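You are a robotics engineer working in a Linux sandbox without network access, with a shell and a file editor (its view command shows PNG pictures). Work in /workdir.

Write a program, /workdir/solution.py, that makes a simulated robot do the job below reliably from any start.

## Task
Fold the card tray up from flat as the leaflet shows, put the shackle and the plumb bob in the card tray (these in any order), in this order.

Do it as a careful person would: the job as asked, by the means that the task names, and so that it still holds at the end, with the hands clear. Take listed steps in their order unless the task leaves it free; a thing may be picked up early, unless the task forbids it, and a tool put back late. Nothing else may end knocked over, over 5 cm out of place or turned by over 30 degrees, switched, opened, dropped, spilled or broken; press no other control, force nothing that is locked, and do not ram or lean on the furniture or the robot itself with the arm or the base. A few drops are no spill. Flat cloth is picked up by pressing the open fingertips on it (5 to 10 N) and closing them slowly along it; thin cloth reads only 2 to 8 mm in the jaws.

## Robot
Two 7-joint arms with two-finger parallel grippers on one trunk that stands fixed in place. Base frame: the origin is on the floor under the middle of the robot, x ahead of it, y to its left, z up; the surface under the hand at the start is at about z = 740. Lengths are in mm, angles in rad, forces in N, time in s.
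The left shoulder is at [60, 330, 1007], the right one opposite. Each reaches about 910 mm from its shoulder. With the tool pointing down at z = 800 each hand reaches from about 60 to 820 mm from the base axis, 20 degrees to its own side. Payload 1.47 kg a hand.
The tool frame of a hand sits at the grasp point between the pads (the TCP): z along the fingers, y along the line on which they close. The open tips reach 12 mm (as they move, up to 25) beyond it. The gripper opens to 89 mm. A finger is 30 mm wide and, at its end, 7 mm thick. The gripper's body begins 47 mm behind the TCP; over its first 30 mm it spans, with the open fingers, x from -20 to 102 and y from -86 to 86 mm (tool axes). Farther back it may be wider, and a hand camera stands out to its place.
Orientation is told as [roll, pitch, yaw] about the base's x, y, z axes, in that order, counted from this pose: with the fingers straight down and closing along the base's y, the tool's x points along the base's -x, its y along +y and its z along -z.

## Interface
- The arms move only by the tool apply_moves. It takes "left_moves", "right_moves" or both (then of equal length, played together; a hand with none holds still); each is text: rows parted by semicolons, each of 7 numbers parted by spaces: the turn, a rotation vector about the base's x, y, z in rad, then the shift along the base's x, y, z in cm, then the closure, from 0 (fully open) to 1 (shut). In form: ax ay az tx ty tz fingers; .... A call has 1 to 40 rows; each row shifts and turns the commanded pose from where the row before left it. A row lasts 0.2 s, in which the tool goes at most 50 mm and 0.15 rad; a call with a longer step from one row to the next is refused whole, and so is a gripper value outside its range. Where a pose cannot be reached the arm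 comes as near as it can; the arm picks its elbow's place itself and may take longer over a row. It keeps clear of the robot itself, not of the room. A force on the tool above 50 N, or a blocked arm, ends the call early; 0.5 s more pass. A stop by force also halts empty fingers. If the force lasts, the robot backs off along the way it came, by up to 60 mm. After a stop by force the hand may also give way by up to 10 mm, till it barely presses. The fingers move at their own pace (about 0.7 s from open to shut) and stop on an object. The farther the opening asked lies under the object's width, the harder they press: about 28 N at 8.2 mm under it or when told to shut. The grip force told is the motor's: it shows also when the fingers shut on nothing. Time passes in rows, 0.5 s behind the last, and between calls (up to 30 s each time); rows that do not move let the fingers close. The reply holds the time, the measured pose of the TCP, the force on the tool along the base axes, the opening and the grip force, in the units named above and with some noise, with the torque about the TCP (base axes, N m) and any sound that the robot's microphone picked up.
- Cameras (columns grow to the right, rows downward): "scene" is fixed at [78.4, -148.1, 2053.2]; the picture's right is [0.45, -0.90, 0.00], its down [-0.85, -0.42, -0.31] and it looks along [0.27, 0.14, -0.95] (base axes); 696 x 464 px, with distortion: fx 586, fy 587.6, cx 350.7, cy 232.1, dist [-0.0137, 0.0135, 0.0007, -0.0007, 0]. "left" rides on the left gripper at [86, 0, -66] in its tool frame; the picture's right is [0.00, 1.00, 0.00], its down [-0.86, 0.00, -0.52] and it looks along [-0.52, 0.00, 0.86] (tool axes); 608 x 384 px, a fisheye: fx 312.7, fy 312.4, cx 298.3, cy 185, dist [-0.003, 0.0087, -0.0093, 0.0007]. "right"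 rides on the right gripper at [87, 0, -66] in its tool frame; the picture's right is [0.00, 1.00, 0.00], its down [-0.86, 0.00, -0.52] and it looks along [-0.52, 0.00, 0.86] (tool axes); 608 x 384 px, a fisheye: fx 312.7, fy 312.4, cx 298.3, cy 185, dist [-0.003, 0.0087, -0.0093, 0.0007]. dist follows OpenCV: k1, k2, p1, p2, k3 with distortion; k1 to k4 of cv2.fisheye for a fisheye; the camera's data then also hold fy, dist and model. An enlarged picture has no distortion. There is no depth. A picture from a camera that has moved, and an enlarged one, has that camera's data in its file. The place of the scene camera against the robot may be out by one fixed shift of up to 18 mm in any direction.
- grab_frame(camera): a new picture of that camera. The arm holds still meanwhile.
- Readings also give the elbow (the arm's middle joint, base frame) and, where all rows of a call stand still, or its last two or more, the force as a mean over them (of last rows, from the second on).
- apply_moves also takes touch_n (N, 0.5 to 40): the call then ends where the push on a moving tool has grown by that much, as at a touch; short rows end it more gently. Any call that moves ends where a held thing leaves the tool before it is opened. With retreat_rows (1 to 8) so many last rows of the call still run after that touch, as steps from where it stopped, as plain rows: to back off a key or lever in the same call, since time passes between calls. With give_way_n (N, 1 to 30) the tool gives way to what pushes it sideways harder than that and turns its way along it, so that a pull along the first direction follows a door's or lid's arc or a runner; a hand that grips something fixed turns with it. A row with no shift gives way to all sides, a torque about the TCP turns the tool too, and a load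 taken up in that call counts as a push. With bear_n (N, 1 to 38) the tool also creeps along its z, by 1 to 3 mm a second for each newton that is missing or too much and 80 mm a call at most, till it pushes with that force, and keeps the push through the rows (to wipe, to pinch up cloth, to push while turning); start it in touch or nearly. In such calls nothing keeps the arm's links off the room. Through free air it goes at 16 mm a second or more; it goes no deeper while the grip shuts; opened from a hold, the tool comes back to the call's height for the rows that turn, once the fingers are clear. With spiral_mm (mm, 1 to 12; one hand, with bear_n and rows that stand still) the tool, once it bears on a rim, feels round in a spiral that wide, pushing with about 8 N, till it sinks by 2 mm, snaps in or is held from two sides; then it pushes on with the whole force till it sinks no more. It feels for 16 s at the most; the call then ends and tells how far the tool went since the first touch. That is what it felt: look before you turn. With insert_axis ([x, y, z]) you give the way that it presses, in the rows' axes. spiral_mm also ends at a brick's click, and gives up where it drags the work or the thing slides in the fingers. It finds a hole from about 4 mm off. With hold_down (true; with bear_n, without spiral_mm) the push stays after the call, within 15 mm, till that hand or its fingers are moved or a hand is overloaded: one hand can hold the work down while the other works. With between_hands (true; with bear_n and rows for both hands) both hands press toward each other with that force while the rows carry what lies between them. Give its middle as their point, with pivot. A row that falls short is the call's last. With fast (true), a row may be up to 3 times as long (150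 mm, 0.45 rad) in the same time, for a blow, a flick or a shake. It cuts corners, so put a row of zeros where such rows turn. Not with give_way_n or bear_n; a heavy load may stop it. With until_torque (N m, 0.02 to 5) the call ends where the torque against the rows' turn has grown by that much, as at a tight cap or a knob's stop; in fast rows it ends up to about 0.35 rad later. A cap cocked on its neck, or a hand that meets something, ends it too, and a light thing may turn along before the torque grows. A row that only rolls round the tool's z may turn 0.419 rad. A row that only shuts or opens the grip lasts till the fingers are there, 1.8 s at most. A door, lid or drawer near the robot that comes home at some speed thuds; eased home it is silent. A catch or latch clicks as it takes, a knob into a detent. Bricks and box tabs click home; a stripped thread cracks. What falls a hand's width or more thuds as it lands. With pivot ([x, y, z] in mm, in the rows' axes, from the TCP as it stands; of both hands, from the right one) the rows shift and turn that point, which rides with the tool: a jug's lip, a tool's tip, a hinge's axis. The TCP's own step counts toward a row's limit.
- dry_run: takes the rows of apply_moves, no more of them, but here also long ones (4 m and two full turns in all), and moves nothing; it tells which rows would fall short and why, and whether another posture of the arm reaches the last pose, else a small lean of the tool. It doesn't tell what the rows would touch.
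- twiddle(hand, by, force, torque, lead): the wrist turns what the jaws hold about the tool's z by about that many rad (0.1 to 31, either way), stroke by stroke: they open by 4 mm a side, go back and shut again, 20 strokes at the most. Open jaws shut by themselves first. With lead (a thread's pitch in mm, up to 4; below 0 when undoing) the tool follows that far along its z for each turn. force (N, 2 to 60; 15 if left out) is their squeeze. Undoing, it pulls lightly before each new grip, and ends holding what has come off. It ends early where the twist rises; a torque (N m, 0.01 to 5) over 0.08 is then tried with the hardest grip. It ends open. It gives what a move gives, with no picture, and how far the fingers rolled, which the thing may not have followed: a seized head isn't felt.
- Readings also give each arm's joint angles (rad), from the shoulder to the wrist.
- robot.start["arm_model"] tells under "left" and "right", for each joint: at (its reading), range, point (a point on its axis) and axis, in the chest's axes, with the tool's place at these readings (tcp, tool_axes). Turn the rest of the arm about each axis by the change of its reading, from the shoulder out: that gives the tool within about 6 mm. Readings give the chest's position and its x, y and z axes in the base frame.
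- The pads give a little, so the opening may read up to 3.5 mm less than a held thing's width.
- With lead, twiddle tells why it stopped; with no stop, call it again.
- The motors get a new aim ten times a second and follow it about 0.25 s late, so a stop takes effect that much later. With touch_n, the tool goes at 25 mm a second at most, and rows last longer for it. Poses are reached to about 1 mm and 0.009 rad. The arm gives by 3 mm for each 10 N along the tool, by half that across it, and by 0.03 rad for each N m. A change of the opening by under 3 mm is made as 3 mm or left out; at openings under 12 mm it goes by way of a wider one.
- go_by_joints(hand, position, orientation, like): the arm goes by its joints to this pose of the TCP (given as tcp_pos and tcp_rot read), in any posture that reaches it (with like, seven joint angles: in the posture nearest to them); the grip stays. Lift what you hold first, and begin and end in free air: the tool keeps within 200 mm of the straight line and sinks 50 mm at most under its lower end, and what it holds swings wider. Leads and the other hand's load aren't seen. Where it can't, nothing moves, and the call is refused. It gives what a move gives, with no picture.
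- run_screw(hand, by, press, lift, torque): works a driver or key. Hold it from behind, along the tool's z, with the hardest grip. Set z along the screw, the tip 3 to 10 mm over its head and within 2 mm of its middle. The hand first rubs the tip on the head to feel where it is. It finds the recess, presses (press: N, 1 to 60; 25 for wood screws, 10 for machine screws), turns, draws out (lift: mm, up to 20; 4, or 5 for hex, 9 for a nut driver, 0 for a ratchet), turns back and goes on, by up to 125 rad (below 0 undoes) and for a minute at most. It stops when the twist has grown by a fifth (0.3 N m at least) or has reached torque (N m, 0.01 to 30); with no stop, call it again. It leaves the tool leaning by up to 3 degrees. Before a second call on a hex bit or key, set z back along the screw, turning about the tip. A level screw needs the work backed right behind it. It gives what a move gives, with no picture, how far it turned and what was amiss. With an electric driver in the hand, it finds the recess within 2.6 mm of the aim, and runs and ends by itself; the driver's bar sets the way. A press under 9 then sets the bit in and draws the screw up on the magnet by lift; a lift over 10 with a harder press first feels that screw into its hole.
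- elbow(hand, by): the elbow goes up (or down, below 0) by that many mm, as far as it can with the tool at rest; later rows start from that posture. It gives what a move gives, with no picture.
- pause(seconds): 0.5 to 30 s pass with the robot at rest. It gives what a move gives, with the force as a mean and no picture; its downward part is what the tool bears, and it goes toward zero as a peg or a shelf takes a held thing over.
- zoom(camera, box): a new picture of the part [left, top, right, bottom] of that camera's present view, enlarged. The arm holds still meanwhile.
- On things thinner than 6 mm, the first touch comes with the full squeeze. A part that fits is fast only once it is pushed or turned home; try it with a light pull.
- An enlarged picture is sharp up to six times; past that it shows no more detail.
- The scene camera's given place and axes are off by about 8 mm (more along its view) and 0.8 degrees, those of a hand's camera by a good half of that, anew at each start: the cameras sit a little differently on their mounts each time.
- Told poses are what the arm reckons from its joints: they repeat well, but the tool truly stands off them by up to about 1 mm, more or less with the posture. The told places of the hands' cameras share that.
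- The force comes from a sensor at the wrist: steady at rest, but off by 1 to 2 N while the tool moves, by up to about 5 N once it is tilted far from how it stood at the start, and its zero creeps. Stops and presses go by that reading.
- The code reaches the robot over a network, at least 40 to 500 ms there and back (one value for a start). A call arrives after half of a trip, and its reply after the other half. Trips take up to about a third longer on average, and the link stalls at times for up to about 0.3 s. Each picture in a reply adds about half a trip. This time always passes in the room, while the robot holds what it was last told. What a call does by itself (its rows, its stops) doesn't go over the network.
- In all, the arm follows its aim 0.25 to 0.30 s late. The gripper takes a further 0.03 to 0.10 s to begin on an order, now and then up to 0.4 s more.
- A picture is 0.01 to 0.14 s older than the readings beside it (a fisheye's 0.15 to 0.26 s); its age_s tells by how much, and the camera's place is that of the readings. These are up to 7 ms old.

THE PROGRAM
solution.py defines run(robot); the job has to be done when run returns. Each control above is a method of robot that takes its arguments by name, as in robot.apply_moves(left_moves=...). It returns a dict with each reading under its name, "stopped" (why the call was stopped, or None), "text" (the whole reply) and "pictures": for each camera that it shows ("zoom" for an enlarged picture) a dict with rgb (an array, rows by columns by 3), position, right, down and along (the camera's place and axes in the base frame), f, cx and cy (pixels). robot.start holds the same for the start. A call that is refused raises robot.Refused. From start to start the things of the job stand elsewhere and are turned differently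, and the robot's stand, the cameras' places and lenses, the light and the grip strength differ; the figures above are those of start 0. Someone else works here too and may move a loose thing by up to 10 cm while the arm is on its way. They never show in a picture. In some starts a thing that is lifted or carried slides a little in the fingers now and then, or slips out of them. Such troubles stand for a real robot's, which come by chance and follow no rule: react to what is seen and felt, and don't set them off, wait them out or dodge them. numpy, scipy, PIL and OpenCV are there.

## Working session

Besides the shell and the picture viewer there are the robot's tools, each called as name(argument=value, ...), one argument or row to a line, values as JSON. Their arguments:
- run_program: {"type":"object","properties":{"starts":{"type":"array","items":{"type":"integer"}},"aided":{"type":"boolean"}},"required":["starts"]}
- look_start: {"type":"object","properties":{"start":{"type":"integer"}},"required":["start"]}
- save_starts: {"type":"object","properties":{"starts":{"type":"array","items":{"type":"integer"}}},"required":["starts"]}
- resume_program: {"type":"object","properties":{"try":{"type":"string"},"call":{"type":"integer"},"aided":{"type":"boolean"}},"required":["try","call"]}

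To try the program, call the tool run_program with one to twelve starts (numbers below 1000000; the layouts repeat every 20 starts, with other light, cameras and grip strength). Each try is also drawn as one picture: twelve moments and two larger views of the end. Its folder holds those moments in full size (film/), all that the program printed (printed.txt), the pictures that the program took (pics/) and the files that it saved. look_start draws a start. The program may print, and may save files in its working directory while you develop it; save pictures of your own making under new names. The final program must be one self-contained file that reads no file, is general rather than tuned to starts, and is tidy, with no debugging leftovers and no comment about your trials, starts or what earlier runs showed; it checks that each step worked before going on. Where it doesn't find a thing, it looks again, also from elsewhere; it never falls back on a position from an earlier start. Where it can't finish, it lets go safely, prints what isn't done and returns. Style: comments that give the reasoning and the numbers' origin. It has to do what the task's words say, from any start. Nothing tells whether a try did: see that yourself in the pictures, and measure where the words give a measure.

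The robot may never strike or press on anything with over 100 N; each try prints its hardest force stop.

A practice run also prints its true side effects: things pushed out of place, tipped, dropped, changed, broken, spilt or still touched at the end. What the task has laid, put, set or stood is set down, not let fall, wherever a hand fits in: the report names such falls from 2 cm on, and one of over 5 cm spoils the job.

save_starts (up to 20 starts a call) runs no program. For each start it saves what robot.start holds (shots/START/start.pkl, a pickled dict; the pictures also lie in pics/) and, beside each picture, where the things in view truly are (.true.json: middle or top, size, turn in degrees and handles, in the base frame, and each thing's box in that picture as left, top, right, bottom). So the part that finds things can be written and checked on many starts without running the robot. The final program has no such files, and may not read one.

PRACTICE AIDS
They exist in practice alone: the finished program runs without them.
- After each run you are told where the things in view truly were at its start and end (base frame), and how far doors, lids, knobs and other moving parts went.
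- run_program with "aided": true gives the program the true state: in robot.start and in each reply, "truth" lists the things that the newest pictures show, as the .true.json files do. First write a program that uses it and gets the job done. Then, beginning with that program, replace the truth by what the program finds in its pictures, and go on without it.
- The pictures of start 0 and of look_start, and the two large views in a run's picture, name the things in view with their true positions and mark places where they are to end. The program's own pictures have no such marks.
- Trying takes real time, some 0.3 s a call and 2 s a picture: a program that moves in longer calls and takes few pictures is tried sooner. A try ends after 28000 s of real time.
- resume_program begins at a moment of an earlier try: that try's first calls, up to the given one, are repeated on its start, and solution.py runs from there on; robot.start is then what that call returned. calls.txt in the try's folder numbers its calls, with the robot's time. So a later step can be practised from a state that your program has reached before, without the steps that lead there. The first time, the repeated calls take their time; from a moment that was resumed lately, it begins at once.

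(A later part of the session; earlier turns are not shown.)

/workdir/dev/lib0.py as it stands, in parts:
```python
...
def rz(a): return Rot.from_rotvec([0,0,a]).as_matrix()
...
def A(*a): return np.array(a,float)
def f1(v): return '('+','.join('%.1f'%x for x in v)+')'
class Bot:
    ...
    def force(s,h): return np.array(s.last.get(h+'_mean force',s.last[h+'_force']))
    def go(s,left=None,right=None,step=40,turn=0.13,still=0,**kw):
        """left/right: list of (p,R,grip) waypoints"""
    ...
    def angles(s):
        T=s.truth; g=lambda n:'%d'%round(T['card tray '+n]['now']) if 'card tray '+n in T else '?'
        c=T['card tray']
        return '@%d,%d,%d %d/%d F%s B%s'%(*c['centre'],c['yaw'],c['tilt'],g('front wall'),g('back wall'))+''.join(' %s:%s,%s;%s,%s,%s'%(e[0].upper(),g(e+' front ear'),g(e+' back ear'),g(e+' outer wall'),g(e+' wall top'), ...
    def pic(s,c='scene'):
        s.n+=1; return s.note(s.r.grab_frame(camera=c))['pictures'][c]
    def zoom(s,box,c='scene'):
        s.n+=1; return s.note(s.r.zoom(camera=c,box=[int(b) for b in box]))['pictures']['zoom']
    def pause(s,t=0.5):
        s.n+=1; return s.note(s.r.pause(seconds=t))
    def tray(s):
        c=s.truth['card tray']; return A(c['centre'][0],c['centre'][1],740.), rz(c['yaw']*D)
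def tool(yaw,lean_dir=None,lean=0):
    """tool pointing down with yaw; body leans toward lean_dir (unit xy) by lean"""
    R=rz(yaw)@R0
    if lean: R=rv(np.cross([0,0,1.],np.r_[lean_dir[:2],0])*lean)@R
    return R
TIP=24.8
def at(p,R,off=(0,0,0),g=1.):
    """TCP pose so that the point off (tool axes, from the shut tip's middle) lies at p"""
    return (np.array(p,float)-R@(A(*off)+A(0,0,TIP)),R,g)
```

```bash
cd /workdir; cat > dev/e2.py <<'EOF'
def run(robot):
    b=Bot(robot)
    Rl=tool(0)
    b.go(left=at(A(400,420,760),Rl),still=3)
    b.go(left=at(A(400,420,735),Rl),step=4,touch_n=3); p=b.cmd['left'][0]
    b.go(left=[(p+A(0,0,-4),None,1),(p+A(0,25,-4),None,1)],step=4); print('table drag',f1(b.force('left')))
    b.go(left=[(p+A(0,25,40),None,1),at(A(434,123,770),Rl)])
    b.go(left=at(A(434,123,735),Rl),step=4,touch_n=3); p=b.cmd['left'][0]
    b.go(left=[(p+A(0,0,-4),None,1),(p+A(0,25,-4),None,1)],step=4); print('card drag',f1(b.force('left')),b.angles()[:29])
    b.go(left=(p+A(0,25,40),None,1))
    c,T=b.tray()
    yaw=b.truth['card tray']['yaw']*D-np.pi/2
    T=rz(yaw); W=lambda x,y,z:c+T@A(x,y,z)   # x across (away from robot), y along
    Rl=tool(yaw+90*D,T@A(1,0,0),30*D); U=0
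    b.go(right=[(A(400,-100,950),tool(-100*D),0.5),(A(400,-100,950),tool(-200*D),0.5),(A(400,-50,900),tool(-265*D),0.5)])
    b.go(left=at(W(10,0,40),Rl))
    b.go(left=at(W(10,0,0),Rl),step=4,touch_n=3)
    hold=b.cmd['left'][0].copy()
    G=0.5; O=(0,22,-1.1); Rr=tool(yaw-270*D,T@A(-1,0,0),8*D)
    b.go(right=at(W(-110,U,12),Rr,O,G),still=2)
    b.go(right=at(W(-110,U,-5),Rr,O,G),step=3,touch_n=3)
    tip=lambda:T.T@(b.cmd['right'][0]+Rr@(A(*O)+A(0,0,TIP))-c)
    z0=tip()[2]-0.3
    b.go(left=(hold+A(0,0,-11),None,1),right=at(W(-110,U,z0),Rr,O,G),still=1)
    r=47.5-11
    st=lambda t:print(t,f1(b.force('left')),f1(b.force('right')),b.angles()[:29])
    for th in (0,20,40,60):
        b.go(right=[at(W(-56.5-r*np.cos(t*D),U,z0+r*np.sin(t*D)),Rr,O,G) for t in ((th-10,th) if th else (0,))],step=10,still=0); st(th)
    b.zoom([280,200,500,400])
    z=z0+r*np.sin(60*D)
    b.go(right=at(W(-110,U,z),Rr,O,G),still=2); st('rel')
    if b.truth['card tray back wall']['now']<10: return
    Rr=tool(yaw-270*D,T@A(-1,0,0),30*D); G=1; O=(0,-7,0)
    b.go(right=at(W(-120,U,z),Rr,O,G),still=3)
    for x in (-70,-58,-48,-38,-28):
        b.go(right=at(W(-110,U,12),Rr,O,G),step=20)
        b.go(right=[at(W(-85,U,12),Rr,O,G),at(W(x,U,28),Rr,O,G)],step=10,still=2); st('x %d'%x)
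        if x==-38: b.zoom([280,200,500,400])
        b.go(right=at(W(-95,U,28),Rr,O,G),step=10,still=2); st('  back')
    b.pause(10); print('10s',b.angles())
    b.zoom([280,200,500,400])
EOF
./mk dev/lib0.py dev/e2.py
```

```text
(no output)
```

run_program(
  starts=[4],
  aided=true,
)

```text
start 4: the program ran to its end; ended at 46 s after 19 calls; force stops 0; side effects: card tray is still touched; picture: runs/013_start4/film.png
truly, at the start (base frame, mm): card tray middle [434.0, 123.0, 741.0], turned 94.0 degrees; shackle middle [490.0, -125.0, 759.0], turned 21.0 degrees; card tray inside top [430.0, 123.0, 743.0], turned 94.0 degrees; plumb bob middle [529.0, -227.0, 761.0], turned 101.0 degrees; goods board middle [509.0, -175.0, 744.0], turned 21.0 degrees; card tray left inner wall middle [446.0, -43.0, 741.0], turned to -0.0 degrees (shut 90.0, open 0.0); card tray right outer wall middle [426.0, 236.0, 741.0], turned to 0.0 degrees (shut 90.0, open 0.0); card tray right wall top middle [424.0, 263.0, 741.0], turned to -0.0 degrees (shut 90.0, open 0.0); card tray right back ear middle [347.0, 227.0, 741.0], turned to -0.0 degrees (shut 90.0, open 0.0); card tray right inner wall middle [422.0, 290.0, 741.0], turned to -0.0 degrees (shut 90.0, open 0.0); card tray left wall top middle [444.0, -16.0, 741.0], turned to -0.0 degrees (shut 90.0, open 0.0); card tray right front ear middle [505.0, 238.0, 741.0], turned to -0.0 degrees (shut 90.0, open 0.0); card tray back wall middle [354.0, 118.0, 741.0], turned to -0.0 degrees (shut 90.0, open 0.0); leaflet middle [653.0, 266.0, 873.0], turned -85.0 degrees; card tray front wall middle [514.0, 129.0, 741.0], turned to -0.0 degrees (shut 90.0, open 0.0); card tray left outer wall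 middle [442.0, 11.0, 741.0], turned to 0.0 degrees (shut 90.0, open 0.0)
truly, at the end (base frame, mm): card tray middle [441.0, 141.0, 741.0], turned 94.0 degrees; shackle middle [490.0, -125.0, 759.0], turned 21.0 degrees; card tray inside top [437.0, 141.0, 743.0], turned 94.0 degrees; plumb bob middle [529.0, -227.0, 761.0], turned 101.0 degrees; card tray back wall middle [361.0, 135.0, 741.0], turned to -0.0 degrees (shut 90.0, open 0.0); card tray front wall middle [522.0, 147.0, 742.0], turned to 0.0 degrees (shut 90.0, open 0.0); card tray right outer wall middle [433.0, 253.0, 742.0], turned to 0.1 degrees (shut 90.0, open 0.0); card tray left outer wall middle [449.0, 29.0, 742.0], turned to 0.0 degrees (shut 90.0, open 0.0); card tray left back ear middle [370.0, 26.0, 742.0], turned to 0.0 degrees (shut 90.0, open 0.0); card tray right back ear middle [355.0, 245.0, 742.0], turned to 0.0 degrees (shut 90.0, open 0.0); card tray right front ear middle [513.0, 256.0, 742.0], turned to 0.0 degrees (shut 90.0, open 0.0); card tray left front ear middle [528.0, 37.0, 742.0], turned to 0.0 degrees (shut 90.0, open 0.0); card tray right wall top middle [432.0, 280.0, 742.0], turned to 0.0 degrees (shut 90.0, open 0.0); card tray left wall top middle [451.0, 1.0, 742.0], turned to -0.0 degrees (shut 90.0, open 0.0); card tray right inner wall middle [430.0, 307.0, 742.0], turned to -0.0 degrees (shut 90.0, open 0.0); card tray left inner wall middle [453.0, -25.0, 742.0], turned to -0.0 degrees (shut 90.0, open 0.0)
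truly, parts that move: card tray left inner wall turns from 90 (shut) to 0 (open) degrees: -0 at the start, -0 to -0 on the way, -0 at the end; card tray right outer wall turns from 90 (shut) to 0 (open) degrees: 0 at the start, 0 to 0.1 on the way, 0.1 at the end; card tray right wall top turns from 90 (shut) to 0 (open) degrees: -0 at the start, -0 to -0 on the way, 0 at the end; card tray right back ear turns from 90 (shut) to 0 (open) degrees: -0 at the start, -0 to -0 on the way, 0 at the end; card tray right inner wall turns from 90 (shut) to 0 (open) degrees: -0 at the start, -0 to -0 on the way, -0 at the end; card tray left wall top turns from 90 (shut) to 0 (open) degrees: -0 at the start, -0 to -0 on the way, -0 at the end; card tray right front ear turns from 90 (shut) to 0 (open) degrees: -0 at the start, -0 to -0 on the way, 0 at the end; card tray back wall turns from 90 (shut) to 0 (open) degrees: -0 at the start, -0 to -0 on the way, -0 at the end
table drag (-1.9,-7.7,13.2)
card drag (-1.3,-2.3,10.2) @436,141,741 94/0 F0 B0 L:0,0
0 (-1.2,2.2,22.6) (-8.9,-3.6,3.8) @439,141,741 94/0 F0 B0 L:0,0
20 (1.4,1.3,21.5) (-0.6,-0.1,0.1) @441,141,741 94/0 F0 B0 L:0,0
40 (1.6,1.2,21.2) (-0.6,-0.1,-0.3) @441,141,741 94/0 F0 B0 L:0,0
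60 (1.5,1.4,21.2) (-0.5,0.2,0.0) @441,141,741 94/0 F0 B0 L:0,0
rel (1.6,1.2,21.2) (-0.6,0.1,-0.1) @441,141,741 94/0 F0 B0 L:0,0
```

```bash
cd /workdir; cat > dev/cam.py <<'EOF'
def project(pic,P):
    P=np.asarray(P,float); d=P-np.asarray(pic['position'],float)
    x,y,z=d@np.asarray(pic['right']),d@np.asarray(pic['down']),d@np.asarray(pic['along'])
    k=pic.get('dist'); 
    if pic.get('model')=='fisheye':
        r=np.hypot(x,y)+1e-9; t=np.arctan2(r,z); t2=t*t
        s=t*(1+t2*(k[0]+t2*(k[1]+t2*(k[2]+t2*k[3]))))/r; a,b=x*s,y*s; ok=t<1.25
    else:
        ok=z>1; z=np.maximum(z,1); a,b=x/z,y/z; r2=a*a+b*b; ok=ok&(r2<1.5)
        if k is not None:
            s=1+r2*(k[0]+r2*(k[1]+r2*k[4])); a,b=a*s+2*k[2]*a*b+k[3]*(r2+2*a*a),b*s+k[2]*(r2+2*b*b)+2*k[3]*a*b
    uv=np.stack([pic['f']*a+pic['cx'],pic.get('fy',pic['f'])*b+pic['cy']],-1)
    uv[~ok]=-1e4
    return uv
def ortho(pic,x0,x1,y0,y1,z,res):
    xs=np.arange(x1,x0,-res); ys=np.arange(y1,y0,-res)
    X,Y=np.meshgrid(xs,ys,indexing='ij')
    uv=project(pic,np.stack([X,Y,np.full_like(X,z,dtype=float)],-1)).astype(np.float32)
    return cv2.remap(pic['rgb'],uv[...,0],uv[...,1],cv2.INTER_LINEAR)
EOF
cat > dev/t1.py <<'EOF'
import numpy as np, cv2, pickle
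exec(open('dev/cam.py').read())
ims=[]
for s in range(20):
    d=pickle.load(open(f'shots/{s}/start.pkl','rb'))
    im=ortho(d['pictures']['scene'],50,850,-500,500,740,3.)[:,:,::-1].copy()
    for x in range(100,850,100): cv2.line(im,(0,int((850-x)/3)),(6,int((850-x)/3)),(0,255,255)); cv2.line(im,(163,int((850-x)/3)),(169,int((850-x)/3)),(0,255,255))
    cv2.putText(im,str(s),(10,20),0,0.7,(0,0,255),2); ims.append(im)
cv2.imwrite('v/a.png',np.vstack([np.hstack(ims[i:i+4]) for i in range(0,20,4)]))
EOF
python3 dev/t1.py
```

```text
(no output)
```

View /workdir/v/a.png

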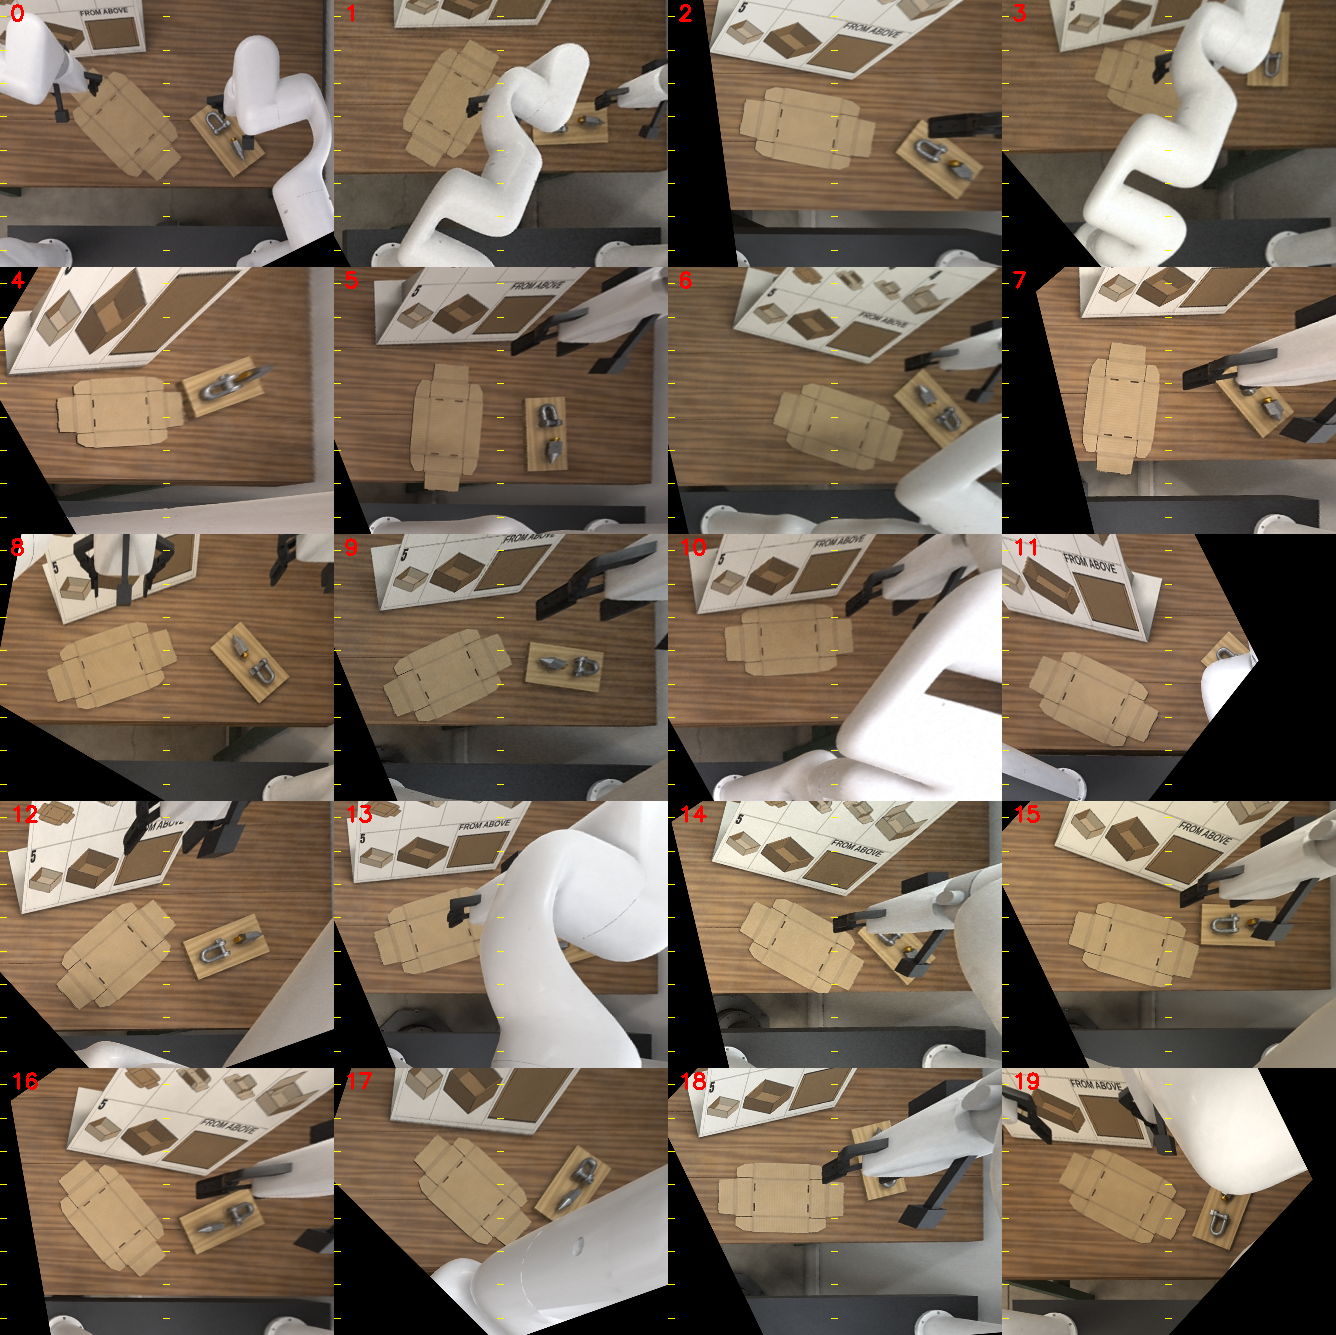

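```bash
cd /workdir; cat > dev/e2.py <<'EOF'
def run(robot):
    b=Bot(robot)
    c,T=b.tray()
    Rl=tool(0)
    b.go(left=at(A(434,123,770),Rl),still=3)
    b.go(left=at(A(434,123,735),Rl),step=4,touch_n=3); p=b.cmd['left'][0]
    b.go(left=[(p+A(0,0,-4),None,1),(p+A(-75,30,-4),None,1),(p+A(-75,30,30),None,1)],step=10)
    c,T=b.tray()
    yaw=b.truth['card tray']['yaw']*D-np.pi/2
    T=rz(yaw); W=lambda x,y,z:c+T@A(x,y,z)   # x across (away from robot), y along
    Rl=tool(yaw+90*D,T@A(1,0,0),15*D); U=0
    b.go(left=at(W(78,0,40),Rl))
    b.go(left=at(W(78,0,0),Rl),step=4,touch_n=3)
    hold=b.cmd['left'][0].copy()
    G=0; O=(0,-44.4,-12.2); Rr=tool(yaw-90*D,T@A(-1,0,0),5*D)
    b.go(right=[at(W(-110,U-100,100),Rr,O,G),at(W(-110,U,50),Rr,O,G),at(W(-110,U,12),Rr,O,G)],still=2)
    b.go(right=at(W(-110,U,-5),Rr,O,G),step=3,touch_n=3)
    tip=lambda:T.T@(b.cmd['right'][0]+Rr@(A(*O)+A(0,0,TIP))-c)
    z0=tip()[2]-0.3
    b.go(left=(hold+A(0,0,-8),None,1),right=at(W(-110,U,z0),Rr,O,G),still=1)
    r=160.5-4.5
    st=lambda t:print(t,f1(b.force('left')),f1(b.force('right')),b.angles()[:29])
    for th in (0,3,8,15,25,35,45):
        Rr=tool(yaw-90*D,T@A(-1,0,0),(5-th*0.5)*D)
        b.go(right=at(W(56.5-r*np.cos(th*D),U,z0+r*np.sin(th*D)),Rr,O,G),step=10,still=2); st(th)
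    b.zoom([250,100,600,440])
    b.go(right=(b.cmd['right'][0]+T@A(-60,0,0),None,G),still=2); st('rel')
    b.go(left=(hold+A(20,0,60),None,1),step=10,still=2); st('free')
    b.pause(10); st('10s')
    b.zoom([250,100,600,440])
EOF
./mk dev/lib0.py dev/e2.py
```

```text
(no output)
```

run_program(
  starts=[4],
  aided=true,
)

```text
start 4: the program ran to its end; ended at 51 s after 20 calls; force stops 0; side effects: none; picture: runs/014_start4/film.png
truly, at the start (base frame, mm): card tray middle [434.0, 123.0, 741.0], turned 94.0 degrees; shackle middle [490.0, -125.0, 759.0], turned 21.0 degrees; card tray inside top [430.0, 123.0, 743.0], turned 94.0 degrees; plumb bob middle [529.0, -227.0, 761.0], turned 101.0 degrees; goods board middle [509.0, -175.0, 744.0], turned 21.0 degrees; card tray left inner wall middle [446.0, -43.0, 741.0], turned to -0.0 degrees (shut 90.0, open 0.0); card tray right outer wall middle [426.0, 236.0, 741.0], turned to 0.0 degrees (shut 90.0, open 0.0); card tray right wall top middle [424.0, 263.0, 741.0], turned to -0.0 degrees (shut 90.0, open 0.0); card tray right back ear middle [347.0, 227.0, 741.0], turned to -0.0 degrees (shut 90.0, open 0.0); card tray right inner wall middle [422.0, 290.0, 741.0], turned to -0.0 degrees (shut 90.0, open 0.0); card tray left wall top middle [444.0, -16.0, 741.0], turned to -0.0 degrees (shut 90.0, open 0.0); card tray right front ear middle [505.0, 238.0, 741.0], turned to -0.0 degrees (shut 90.0, open 0.0); card tray back wall middle [354.0, 118.0, 741.0], turned to -0.0 degrees (shut 90.0, open 0.0); leaflet middle [653.0, 266.0, 873.0], turned -85.0 degrees; card tray front wall middle [514.0, 129.0, 741.0], turned to -0.0 degrees (shut 90.0, open 0.0); card tray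 left outer wall middle [442.0, 11.0, 741.0], turned to 0.0 degrees (shut 90.0, open 0.0)
truly, at the end (base frame, mm): card tray middle [374.0, 146.0, 742.0], turned 94.0 degrees; shackle middle [490.0, -125.0, 759.0], turned 21.0 degrees; card tray inside top [370.0, 146.0, 743.0], turned 94.0 degrees; plumb bob middle [529.0, -227.0, 761.0], turned 101.0 degrees; card tray back wall middle [294.0, 141.0, 742.0], turned to 0.6 degrees (shut 90.0, open 0.0); card tray front wall middle [455.0, 151.0, 742.0], turned to 0.1 degrees (shut 90.0, open 0.0); card tray left back ear middle [302.0, 32.0, 742.0], turned to -0.1 degrees (shut 90.0, open 0.0); card tray right back ear middle [288.0, 250.0, 742.0], turned to -0.1 degrees (shut 90.0, open 0.0); card tray left front ear middle [460.0, 42.0, 742.0], turned to 0.0 degrees (shut 90.0, open 0.0); card tray right front ear middle [446.0, 260.0, 742.0], turned to 0.0 degrees (shut 90.0, open 0.0); card tray left outer wall middle [381.0, 34.0, 742.0], turned to 0.4 degrees (shut 90.0, open 0.0); card tray right outer wall middle [367.0, 258.0, 742.0], turned to 0.4 degrees (shut 90.0, open 0.0); card tray left wall top middle [383.0, 6.0, 742.0], turned to -0.0 degrees (shut 90.0, open 0.0); card tray right wall top middle [365.0, 286.0, 742.0], turned to -0.0 degrees (shut 90.0, open 0.0); leaflet middle [653.0, 266.0, 873.0], turned -85.0 degrees; card tray left inner wall middle [385.0, -20.0, 742.0], turned to -0.0 degrees (shut 90.0, open 0.0)
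truly, parts that move: card tray left inner wall turns from 90 (shut) to 0 (open) degrees: -0 at the start, -0 to -0 on the way, -0 at the end; card tray right outer wall turns from 90 (shut) to 0 (open) degrees: 0 at the start, 0 to 0.5 on the way, 0.4 at the end; card tray right wall top turns from 90 (shut) to 0 (open) degrees: -0 at the start, -0 to -0 on the way, -0 at the end; card tray right back ear turns from 90 (shut) to 0 (open) degrees: -0 at the start, -0.1 to -0 on the way, -0.1 at the end; card tray right inner wall turns from 90 (shut) to 0 (open) degrees: -0 at the start, -0 to -0 on the way, -0 at the end; card tray left wall top turns from 90 (shut) to 0 (open) degrees: -0 at the start, -0 to -0 on the way, -0 at the end; card tray right front ear turns from 90 (shut) to 0 (open) degrees: -0 at the start, -0 to -0 on the way, 0 at the end; card tray back wall turns from 90 (shut) to 0 (open) degrees: -0 at the start, -0 to 3.8 on the way, 0.6 at the end
0 (-4.0,1.9,16.4) (-2.8,-1.2,1.4) @374,146,742 94/0 F0 B0 L:0,0
3 (-2.4,1.3,15.6) (-2.8,-0.5,-0.9) @375,146,744 94/3 F3 B0 L:0,0
8 (-2.3,1.3,15.5) (-3.5,-0.5,-0.7) @375,146,748 94/7 F7 B2 L:0,0
15 (-2.2,1.3,15.6) (-3.7,-1.2,-0.5) @376,146,754 94/13 F13 B4 L:0
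25 (-2.1,1.3,15.3) (-0.2,0.2,-0.1) @375,146,742 94/0 F0 B1 L:0,0
35 (-1.9,1.2,15.3) (-0.6,-0.1,-0.1) @375,146,742 94/0 F0 B1 L:0,0
45 (-1.9,1.2,15.3) (-0.3,0.2,-0.4) @375,146,742 94/0 F0 B1 L:0,0
rel (-2.0,1.3,15.2) (-0.6,-0.0,-0.2) @375,146,742 94/0 F0 B1 L:0,0
free (0.0,-0.4,0.8) (-0.3,-0.0,-0.2) @374,146,742 94/0 F0 B1 L:0,0
10s (0.1,-0.4,0.7) (-0.3,-0.0,-0.2) @374,146,742 94/0 F0 B1 L:0,0
```

```bash
cd /workdir; python3 - <<'EOF'
s=open('dev/e2.py').read()
s=s.replace("""    for th in (0,3,8,15,25,35,45):
        Rr=tool(yaw-90*D,T@A(-1,0,0),(5-th*0.5)*D)
""","""    for th,dr in ((0,5),(3,6),(8,9),(15,12),(20,13),(25,14),(30,16),(35,18),(45,20)):
        Rr=tool(yaw-90*D,T@A(-1,0,0),(5+th*0.4)*D); r=160.5-dr
""").replace("step=10,still=2); st(th)","step=10,still=0); st(th)\n        if th in(15,): b.zoom([420,225,540,305])").replace("hold+A(0,0,-8)","hold+A(0,0,-11)")
open('dev/e2.py','w').write(s)
EOF
./mk dev/lib0.py dev/e2.py
```

```text
(no output)
```

run_program(
  starts=[4],
  aided=true,
)

```text
start 4: the program ran to its end; ended at 52 s after 23 calls; force stops 0; side effects: none; picture: runs/015_start4/film.png
truly, at the start (base frame, mm): card tray middle [434.0, 123.0, 741.0], turned 94.0 degrees; shackle middle [490.0, -125.0, 759.0], turned 21.0 degrees; card tray inside top [430.0, 123.0, 743.0], turned 94.0 degrees; plumb bob middle [529.0, -227.0, 761.0], turned 101.0 degrees; goods board middle [509.0, -175.0, 744.0], turned 21.0 degrees; card tray left inner wall middle [446.0, -43.0, 741.0], turned to -0.0 degrees (shut 90.0, open 0.0); card tray right outer wall middle [426.0, 236.0, 741.0], turned to 0.0 degrees (shut 90.0, open 0.0); card tray right wall top middle [424.0, 263.0, 741.0], turned to -0.0 degrees (shut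 90.0, open 0.0); card tray right back ear middle [347.0, 227.0, 741.0], turned to -0.0 degrees (shut 90.0, open 0.0); card tray right inner wall middle [422.0, 290.0, 741.0], turned to -0.0 degrees (shut 90.0, open 0.0); card tray left wall top middle [444.0, -16.0, 741.0], turned to -0.0 degrees (shut 90.0, open 0.0); card tray right front ear middle [505.0, 238.0, 741.0], turned to -0.0 degrees (shut 90.0, open 0.0); card tray back wall middle [354.0, 118.0, 741.0], turned to -0.0 degrees (shut 90.0, open 0.0); leaflet middle [653.0, 266.0, 873.0], turned -85.0 degrees; card tray front wall middle [514.0, 129.0, 741.0], turned to -0.0 degrees (shut 90.0, open 0.0); card tray left outer wall middle [442.0, 11.0, 741.0], turned to 0.0 degrees (shut 90.0, open 0.0)
truly, at the end (base frame, mm): card tray middle [379.0, 148.0, 741.0], turned 91.0 degrees; shackle middle [490.0, -125.0, 759.0], turned 21.0 degrees; card tray inside top [375.0, 148.0, 743.0], turned 91.0 degrees; plumb bob middle [529.0, -227.0, 761.0], turned 101.0 degrees; card tray front wall middle [460.0, 150.0, 746.0], turned to 11.2 degrees (shut 90.0, open 0.0); card tray back wall middle [299.0, 146.0, 742.0], turned to 0.7 degrees (shut 90.0, open 0.0); card tray right front ear middle [456.0, 259.0, 746.0], turned to 0.1 degrees (shut 90.0, open 0.0); card tray left front ear middle [461.0, 40.0, 746.0], turned to 0.1 degrees (shut 90.0, open 0.0); card tray left back ear middle [303.0, 37.0, 742.0], turned to -0.0 degrees (shut 90.0, open 0.0); card tray right back ear middle [298.0, 255.0, 742.0], turned to -0.0 degrees (shut 90.0, open 0.0); card tray right outer wall middle [377.0, 260.0, 742.0], turned to 0.9 degrees (shut 90.0, open 0.0); card tray left outer wall middle [382.0, 35.0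, 742.0], turned to 0.9 degrees (shut 90.0, open 0.0); card tray right wall top middle [376.0, 288.0, 742.0], turned to -0.0 degrees (shut 90.0, open 0.0); card tray left wall top middle [383.0, 8.0, 742.0], turned to -0.0 degrees (shut 90.0, open 0.0); leaflet middle [653.0, 266.0, 873.0], turned -85.0 degrees; card tray right inner wall middle [375.0, 315.0, 743.0], turned to -0.0 degrees (shut 90.0, open 0.0)
truly, parts that move: card tray left inner wall turns from 90 (shut) to 0 (open) degrees: -0 at the start, -0 to -0 on the way, 0 at the end; card tray right outer wall turns from 90 (shut) to 0 (open) degrees: 0 at the start, 0 to 2.3 on the way, 0.9 at the end; card tray right wall top turns from 90 (shut) to 0 (open) degrees: -0 at the start, -0 to -0 on the way, -0 at the end; card tray right back ear turns from 90 (shut) to 0 (open) degrees: -0 at the start, -0 to -0 on the way, -0 at the end; card tray right inner wall turns from 90 (shut) to 0 (open) degrees: -0 at the start, -0 to -0 on the way, -0 at the end; card tray left wall top turns from 90 (shut) to 0 (open) degrees: -0 at the start, -0 to -0 on the way, -0 at the end; card tray right front ear turns from 90 (shut) to 0 (open) degrees: -0 at the start, -0 to 0.1 on the way, 0.1 at the end; card tray back wall turns from 90 (shut) to 0 (open) degrees: -0 at the start, -0 to 14.2 on the way, 0.7 at the end
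0 (-5.2,1.8,22.4) (-4.1,-1.7,1.9) @377,145,742 94/0 F0 B0 L:0,0
3 (-4.1,1.4,21.9) (-4.2,-0.8,-0.4) @378,145,744 94/2 F2 B0 L:0,0
8 (-3.3,1.4,20.9) (-7.7,-1.5,0.1) @379,145,748 94/6 F6 B2 L:0,0
15 (-0.6,1.3,19.7) (-9.7,-2.7,0.8) @381,145,753 93/12 F12 B5 L:0
20 (-0.1,1.1,20.0) (-11.2,-1.9,1.7) @382,145,757 93/16 F16 B7 L:0
25 (0.7,1.2,19.5) (-12.0,-2.3,2.8) @384,145,761 93/20 F20 B7 L:0
30 (2.1,2.0,18.4) (-14.3,-3.1,5.2) @387,146,765 93/25 F24 B8 L:0
35 (3.8,2.0,17.5) (-15.3,-4.0,7.4) @390,147,769 93/29 F29 B10 L:
45 (5.0,2.3,16.9) (-17.0,-5.7,12.2) @395,147,776 92/37 F37 B14 L:
rel (3.5,2.0,17.9) (-0.8,-0.2,0.0) @383,147,750 92/8 F8 B1 L:0,0
free (-0.0,-0.4,0.6) (-0.5,0.1,-0.1) @379,148,741 91/0 F11 B1 L:0,
10s (0.0,-0.4,0.5) (-0.5,0.1,-0.2) @379,148,741 91/0 F11 B1 L:0,
```

```bash
cd /workdir; cat > dev/lib1.py <<'EOF'
class Frame:
    """tray frame: x across (away from robot), y along (left), z up from the table"""
    def __init__(s,b):
        t=b.truth['card tray']; s.c=A(t['centre'][0],t['centre'][1],740.)
        s.yaw=((t['yaw'])%180-90)*D; s.T=rz(s.yaw)
        s.flip=abs((t['yaw']-90+180)%360-180)>90
    def P(s,x,y,z): return s.c+s.T@A(x,y,z)
    def R(s,yaw,lx=0,ly=0):
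        l=np.hypot(lx,ly)
        return tool(s.yaw+yaw*D,s.T@A(lx,ly,0)/max(l,1e-9),l*D)
    def at(s,x,y,z,R,O=(0,0,0),g=1.): return at(s.P(x,y,z),R,O,g)
    def tip(s,b,h,O=(0,0,0)):
        p,R=b.cmd[h]; return s.T.T@(p+R@(A(*O)+A(0,0,TIP))-s.c)
def low(R):
    """height of the shut tip's middle over its lowest point"""
    return 12*abs(R[2,0])+6*abs(R[2,1])+1.0*(1-abs(R[2,2]))
def pad(R,d,gap=88.8):
    """offset of the bottom edge of the pad that lies toward d"""
    return (0,np.sign(R[:,1]@d)*gap/2,{88.8:-12.2,44:-1.1}[gap])
def st(b,t): print(t,f1(b.force('left')),f1(b.force('right')),b.angles())
def proj(pic,P):
    d=P-pic['position']; return A(pic['f']*d@pic['right']/(d@pic['along'])+pic['cx'],pic['f']*d@pic['down']/(d@pic['along'])+pic['cy'])
SCENE={}
def shot(b,P,w=260):
    if not SCENE: SCENE.update(b.r.start['pictures'].get('scene') or b.pic())
    u,v=proj(SCENE,P); k=w*SCENE['f']/np.linalg.norm(P-SCENE['position'])/2
    return b.zoom([max(0,u-k),max(0,v-k*.66),min(696,u+k),min(464,v+k*.66)])
EOF
cat > dev/e4.py <<'EOF'
def tilt(b,H,M,s,first):
    """H holds the wall on side s, M lifts the edge opposite"""
    F=Frame(b); Y={'left':270,'right':-270}
    Rh=F.R(Y[H],s*12); Rm=F.R(Y[M],-s*(5 if first else 8)); O=pad(Rm,F.T@A(-s,0,0))
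    b.go(**{H:F.at(s*80,0,70,Rh),M:F.at(-s*112,0,70,Rm,O,0)})
    b.go(**{H:F.at(s*80,0,6,Rh),M:F.at(-s*112,0,8,Rm,O,0)},still=1)
    z0=3
    if first:
        b.go(**{M:F.at(-s*112,0,-5,Rm,O,0)},step=3,touch_n=3); z0=F.tip(b,M,O)[2]-0.3
    b.go(**{H:F.at(s*80,0,3+low(Rh)-11,Rh),M:F.at(-s*112,0,z0,Rm,O,0)},step=5)
    def way(th,dr):
        if first:
            R=F.R(Y[M],-s*(5+th*0.4)); r=160.5-dr
            return F.at(s*(56.5-r*np.cos(th*D)),0,z0+r*np.sin(th*D),R,O,0)
        r=157-dr; a=(th+7)*D
        return F.at(s*(56.5-r*np.cos(a)),0,r*np.sin(a)-15+th*0.08,Rm,O,0)
    if first: S=((0,5),(3,6),(8,9),(15,11),(25,11),(35,11),(45,10),(55,10),(60,10))
    else: S=((0,3),(5,5),(15,6),(25,6),(35,6),(45,6),(55,6),(58,6))
    for th,dr in S:
        b.go(**{M:way(th,dr)},step=12)
        if th in (15,35,55): st(b,'tilt %d'%th)
    b.go(**{M:[way(45,8),way(35,2),way(30,-15)]},step=12); st(b,'back')
    b.go(**{H:F.at(s*80,0,6,Rh),M:(b.cmd[M][0]+F.T@A(-s*10,0,40),None,None)},step=5)
    b.go(**{H:[F.at(s*80,0,30,Rh),F.at(s*80,0,80,Rh)]},step=15); st(b,'free')
def fold(b,H,M,s,top):
    """M folds the long wall on side s"""
    F=Frame(b); Y={'left':270,'right':-270}; q={'left':1,'right':-1}
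    Rh=F.R(Y[H],-s*15,q[H]*20); Rm=F.R(Y[M],s*20,q[M]*10); O=(0,np.sign(Rm[:,1]@F.T@A(-s,0,0))*7,0)
    b.go(**{H:F.at(-s*5,q[H]*10,80,Rh),M:F.at(s*115,0,80,Rm,O)},still=2)
    b.go(**{H:F.at(-s*5,q[H]*10,6+low(Rh),Rh),M:F.at(s*115,0,12,Rm,O)})
    b.go(**{H:F.at(-s*5,q[H]*10,3+low(Rh)-12,Rh),M:F.at(s*105,0,9,Rm,O)},step=5)
    for x,z in ((92,9),(86,15),(78,24),(68,32),(56,36))+tuple((56.5+38*np.cos(a*D),38*np.sin(a*D)) for a in np.arange(110,top+1,10)):
        b.go(**{M:F.at(s*x,0,z,Rm,O)},step=8); st(b,'fold %d'%x)
    shot(b,F.P(0,0,50),400)
    b.go(**{M:[F.at(s*80,0,36,Rm,O),F.at(s*90,0,80,Rm,O)]},step=15); st(b,'rel')
    b.go(**{H:F.at(-s*5,q[H]*10,90,Rh)},step=15)
def run(robot):
    b=Bot(robot)
    Rl=tool(0)
    b.go(left=at(A(434,123,770),Rl),still=3)
    b.go(left=[at(A(434,123,739),Rl),at(A(345,160,739),Rl),at(A(345,160,850),Rl)],step=10)
    b.go(left=[(A(450,230,900),tool(a*D),1) for a in(90,180,270)],right=[(A(300,0,900),tool(-a*D),0) for a in(90,180,270)])
    tilt(b,'left','right',1,True)
    tilt(b,'right','left',-1,False)
    fold(b,'left','right',-1,130)
    fold(b,'right','left',1,140)
    b.pause(10); st(b,'10s'); shot(b,Frame(b).P(0,0,50),400)
EOF
./mk dev/lib0.py dev/lib1.py dev/e4.py
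```

```text
(no output)
```

run_program(
  starts=[4],
  aided=true,
)

```text
start 4: the program ran to its end; ended at 121 s after 64 calls; force stops 2, the hardest at 83 N; side effects: none; picture: runs/016_start4/film.png
truly, at the start (base frame, mm): card tray middle [434.0, 123.0, 741.0], turned 94.0 degrees; shackle middle [490.0, -125.0, 759.0], turned 21.0 degrees; card tray inside top [430.0, 123.0, 743.0], turned 94.0 degrees; plumb bob middle [529.0, -227.0, 761.0], turned 101.0 degrees; goods board middle [509.0, -175.0, 744.0], turned 21.0 degrees; card tray left inner wall middle [446.0, -43.0, 741.0], turned to -0.0 degrees (shut 90.0, open 0.0); card tray right outer wall middle [426.0, 236.0, 741.0], turned to 0.0 degrees (shut 90.0, open 0.0); card tray right wall top middle [424.0, 263.0, 741.0], turned to -0.0 degrees (shut 90.0, open 0.0); card tray right back ear middle [347.0, 227.0, 741.0], turned to -0.0 degrees (shut 90.0, open 0.0); card tray right inner wall middle [422.0, 290.0, 741.0], turned to -0.0 degrees (shut 90.0, open 0.0); card tray left wall top middle [444.0, -16.0, 741.0], turned to -0.0 degrees (shut 90.0, open 0.0); card tray right front ear middle [505.0, 238.0, 741.0], turned to -0.0 degrees (shut 90.0, open 0.0); card tray back wall middle [354.0, 118.0, 741.0], turned to -0.0 degrees (shut 90.0, open 0.0); leaflet middle [653.0, 266.0, 873.0], turned -85.0 degrees; card tray front wall middle [514.0, 129.0, 741.0], turned to -0.0 degrees (shut 90.0, open 0.0); card tray left outer wall middle [442.0, 11.0, 741.0], turned to 0.0 degrees (shut 90.0, open 0.0)
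truly, at the end (base frame, mm): card tray middle [381.0, 155.0, 741.0], turned 93.0 degrees; shackle middle [490.0, -125.0, 759.0], turned 21.0 degrees; card tray inside top [377.0, 154.0, 743.0], turned 93.0 degrees; plumb bob middle [529.0, -227.0, 761.0], turned 101.0 degrees; card tray front wall middle [445.0, 158.0, 765.0], turned to 72.6 degrees (shut 90.0, open 0.0); card tray back wall middle [301.0, 151.0, 742.0], turned to 0.1 degrees (shut 90.0, open 0.0); card tray right front ear middle [440.0, 267.0, 763.0], turned to -1.0 degrees (shut 90.0, open 0.0); card tray left front ear middle [451.0, 49.0, 763.0], turned to -1.0 degrees (shut 90.0, open 0.0); card tray left outer wall middle [387.0, 42.0, 742.0], turned to 0.2 degrees (shut 90.0, open 0.0); card tray left back ear middle [308.0, 41.0, 742.0], turned to 0.9 degrees (shut 90.0, open 0.0); card tray left wall top middle [389.0, 15.0, 742.0], turned to -0.0 degrees (shut 90.0, open 0.0); card tray right outer wall middle [376.0, 267.0, 742.0], turned to 0.1 degrees (shut 90.0, open 0.0); card tray right back ear middle [297.0, 260.0, 742.0], turned to 1.1 degrees (shut 90.0, open 0.0); card tray left inner wall middle [390.0, -12.0, 742.0], turned to -0.0 degrees (shut 90.0, open 0.0); leaflet middle [653.0, 266.0, 873.0], turned -85.0 degrees; card tray right wall top middle [374.0, 294.0, 742.0], turned to -0.0 degrees (shut 90.0, open 0.0)
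truly, parts that move: card tray left inner wall turns from 90 (shut) to 0 (open) degrees: -0 at the start, -0 to -0 on the way, -0 at the end; card tray right outer wall turns from 90 (shut) to 0 (open) degrees: 0 at the start, 0 to 1.4 on the way, 0.1 at the end; card tray right wall top turns from 90 (shut) to 0 (open) degrees: -0 at the start, -0 to -0 on the way, -0 at the end; card tray right back ear turns from 90 (shut) to 0 (open) degrees: -0 at the start, -0 to 1.2 on the way, 1.1 at the end; card tray right inner wall turns from 90 (shut) to 0 (open) degrees: -0 at the start, -0 to -0 on the way, -0 at the end; card tray left wall top turns from 90 (shut) to 0 (open) degrees: -0 at the start, -0 to -0 on the way, -0 at the end; card tray right front ear turns from 90 (shut) to 0 (open) degrees: -0 at the start, -3 to 0.1 on the way, -1 at the end; card tray back wall turns from 90 (shut) to 0 (open) degrees: -0 at the start, -0.1 to 7 on the way, 0.1 at the end
orce on the tool passed its limit at 83 N (the readings are from after the stop); the commanded pose is now the measured one
tilt 15 (0.2,-0.5,0.5) (-7.3,-1.3,17.5) @379,158,742 92/0 F26 B0 L:0,1;1,0,0 R:0,1;0,0,0
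tilt 35 (0.1,-0.1,0.6) (-7.1,-1.2,17.5) @379,158,742 92/0 F26 B0 L:0,1;1,0,0 R:0,1;0,0,0
tilt 55 (8.1,0.9,0.9) (-8.5,-1.5,15.9) @379,159,742 92/0 F26 B0 L:0,1;1,0,0 R:0,1;0,0,0
back (-0.3,-0.2,0.0) (-6.0,-0.6,16.2) @380,159,742 92/0 F26 B0 L:0,1;1,0,0 R:0,1;0,0,0
free (0.1,-0.2,0.3) (-0.3,0.0,-0.1) @382,154,742 92/0 F26 B0 L:0,1;1,0,0 R:0,1;0,0,0
   stopped: stopped in row 3 (left hand): the force on the tool passed its limit at 64 N (the readings are from after the stop); the commanded pose is now the measured one
fold 92 (-0.6,1.8,6.0) (-0.1,-0.2,0.3) @385,154,741 92/0 F26 B0 L:0,1;0,0,0 R:0,1;0,0,0
fold 86 (-0.8,1.7,5.8) (-0.5,-0.2,-0.6) @385,154,741 92/0 F26 B0 L:0,1;0,0,0 R:0,1;0,0,0
fold 78 (-0.7,1.6,6.2) (-0.3,0.1,-0.2) @385,154,741 92/0 F26 B0 L:0,1;0,0,0 R:0,1;0,0,0
fold 68 (-0.7,1.7,6.0) (-0.4,0.1,-0.2) @385,154,741 92/0 F26 B0 L:0,1;0,0,0 R:0,1;0,0,0
fold 56 (-0.6,1.4,5.6) (-0.7,0.0,-0.5) @385,154,741 92/0 F26 B0 L:0,1;0,0,0 R:0,1;0,0,0
fold 43 (-0.5,1.7,5.8) (-0.9,0.3,-0.4) @385,154,741 92/0 F26 B0 L:0,1;0,0,0 R:0,1;0,0,0
fold 37 (-0.6,1.6,6.0) (-0.6,0.3,0.0) @385,154,741 92/0 F26 B0 L:0,1;0,0,0 R:0,1;0,0,0
fold 32 (-0.5,1.4,6.0) (-0.4,-0.1,-0.1) @385,154,741 92/0 F26 B0 L:0,1;0,0,0 R:0,1;0,0,0
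rel (-0.5,1.5,6.0) (-0.4,-0.3,-0.4) @385,154,741 92/0 F26 B0 L:0,1;0,0,0 R:0,1;0,0,0
fold 92 (4.0,-0.2,1.4) (-1.8,-2.3,15.0) @386,156,741 92/0 F42 B0 L:0,1;0,0,0 R:0,1;0,0,0
fold 86 (4.5,0.3,0.9) (-1.0,-2.6,15.1) @386,156,741 92/0 F51 B0 L:0,1;0,0,0 R:0,1;0,0,0
fold 78 (2.9,0.5,-2.3) (-1.7,-0.6,14.3) @386,156,741 92/0 F66 B0 L:0,1;0,0,0 R:0,1;0,0,0
fold 68 (3.5,0.3,-1.4) (-1.8,-1.4,14.0) @385,157,741 92/0 F81 B0 L:0,1;0,0,0 R:0,1;0,0,0
fold 56 (3.8,0.5,-0.2) (-2.4,-1.5,15.4) @384,157,741 93/0 F96 B0 L:0,1;0,0,0 R:0,1;0,0,0
fold 43 (4.2,0.0,0.0) (-2.4,-1.0,13.9) @384,157,741 93/0 F110 B0 L:0,1;0,0,0 R:0,1;0,0,0
fold 37 (5.0,0.2,0.5) (-1.5,-1.8,13.9) @383,157,741 93/0 F119 B0 L:0,1;0,0,0 R:0,1;0,0,0
fold 32 (4.3,1.0,3.1) (-3.2,-2.0,14.4) @383,157,741 93/0 F128 B0 L:0,1;0,0,0 R:0,1;0,0,0
fold 27 (5.3,1.2,6.9) (-2.0,-0.8,13.5) @383,157,741 93/0 F136 B0 L:-2,1;0,0,0 R:-2,1;0,0,0
rel (-0.1,-0.5,1.0) (-1.1,0.1,13.5) @383,157,741 93/0 F73 B0 L:-1,1;0,0,0 R:-1,1;0,0,0
10s (0.1,-0.6,1.0) (-0.3,0.2,-0.3) @381,155,741 93/0 F73 B0 L:-1,1;0,0,0 R:-1,1;0,0,0
```

```bash
cd /workdir; head -9 runs/016_start4/printed.txt | cut -c1-200; sed -n '14,24p' runs/016_start4/calls.txt | tr '\n' ';'; ls runs/016_start4/film runs/016_start4/pics | grep png | tr '\n' ' '; ./mont a 3 0.66 runs/016_start4/film/0[2-8]*.png $(ls runs/016_start4/pics/*zoom.png | tail -2)
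```

```text
tilt 15 (0.4,2.5,16.5) (-10.0,-1.3,0.7) @365,152,753 94/12 F12 B5 L:0,0;1,0,0 R:0,0;1,0,0
tilt 35 (2.4,2.2,15.7) (-11.6,-3.8,5.3) @373,153,770 93/30 F30 B7 L:0,0;1,0,0 R:0,0;1,0,0
tilt 55 (2.7,2.3,15.6) (-9.8,-4.0,7.1) @380,154,779 93/42 F41 B7 L:0,0;1,0,0 R:0,0;1,0,0
back (1.7,1.8,15.9) (-0.1,-0.2,0.1) @366,153,755 93/13 F13 B1 L:0,0;1,0,0 R:0,0;1,0,0
free (0.2,-0.4,0.4) (-0.5,-0.3,-0.2) @361,153,741 93/0 F14 B1 L:0,0;1,0,0 R:0,0;1,0,0
   stopped: stopped in row 3 (right hand): the force on the tool passed its limit at 83 N (the readings are from after the stop); the commanded pose is now the measured one
tilt 15 (0.2,-0.5,0.5) (-7.3,-1.3,17.5) @379,158,742 92/0 F26 B0 L:0,1;1,0,0 R:0,1;0,0,0
tilt 35 (0.1,-0.1,0.6) (-7.1,-1.2,17.5) @379,158,742 92/0 F26 B0 L:0,1;1,0,0 R:0,1;0,0,0
tilt 55 (8.1,0.9,0.9) (-8.5,-1.5,15.9) @379,159,742 92/0 F26 B0 L:0,1;1,0,0 R:0,1;0,0,0
14 33.6 s apply_moves;15 34.7 s apply_moves;16 35.7 s apply_moves;17 38.4 s apply_moves;18 41.2 s apply_moves;19 43.2 s apply_moves;20 44.5 s apply_moves;21 45.9 s apply_moves;22 47.9 s apply_moves;23 49.2 s apply_moves;24 50.5 s apply_moves;00_0s.png 01_18s.png 02_23s.png 03_34s.png 04_48s.png 05_59s.png 06_64s.png 07_74s.png 08_87s.png 09_99s.png 10_104s.png 11_121s.png 000_left.png 000_right.png 000_scene.png 058_zoom.png 076_zoom.png 082_zoom.png 
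```

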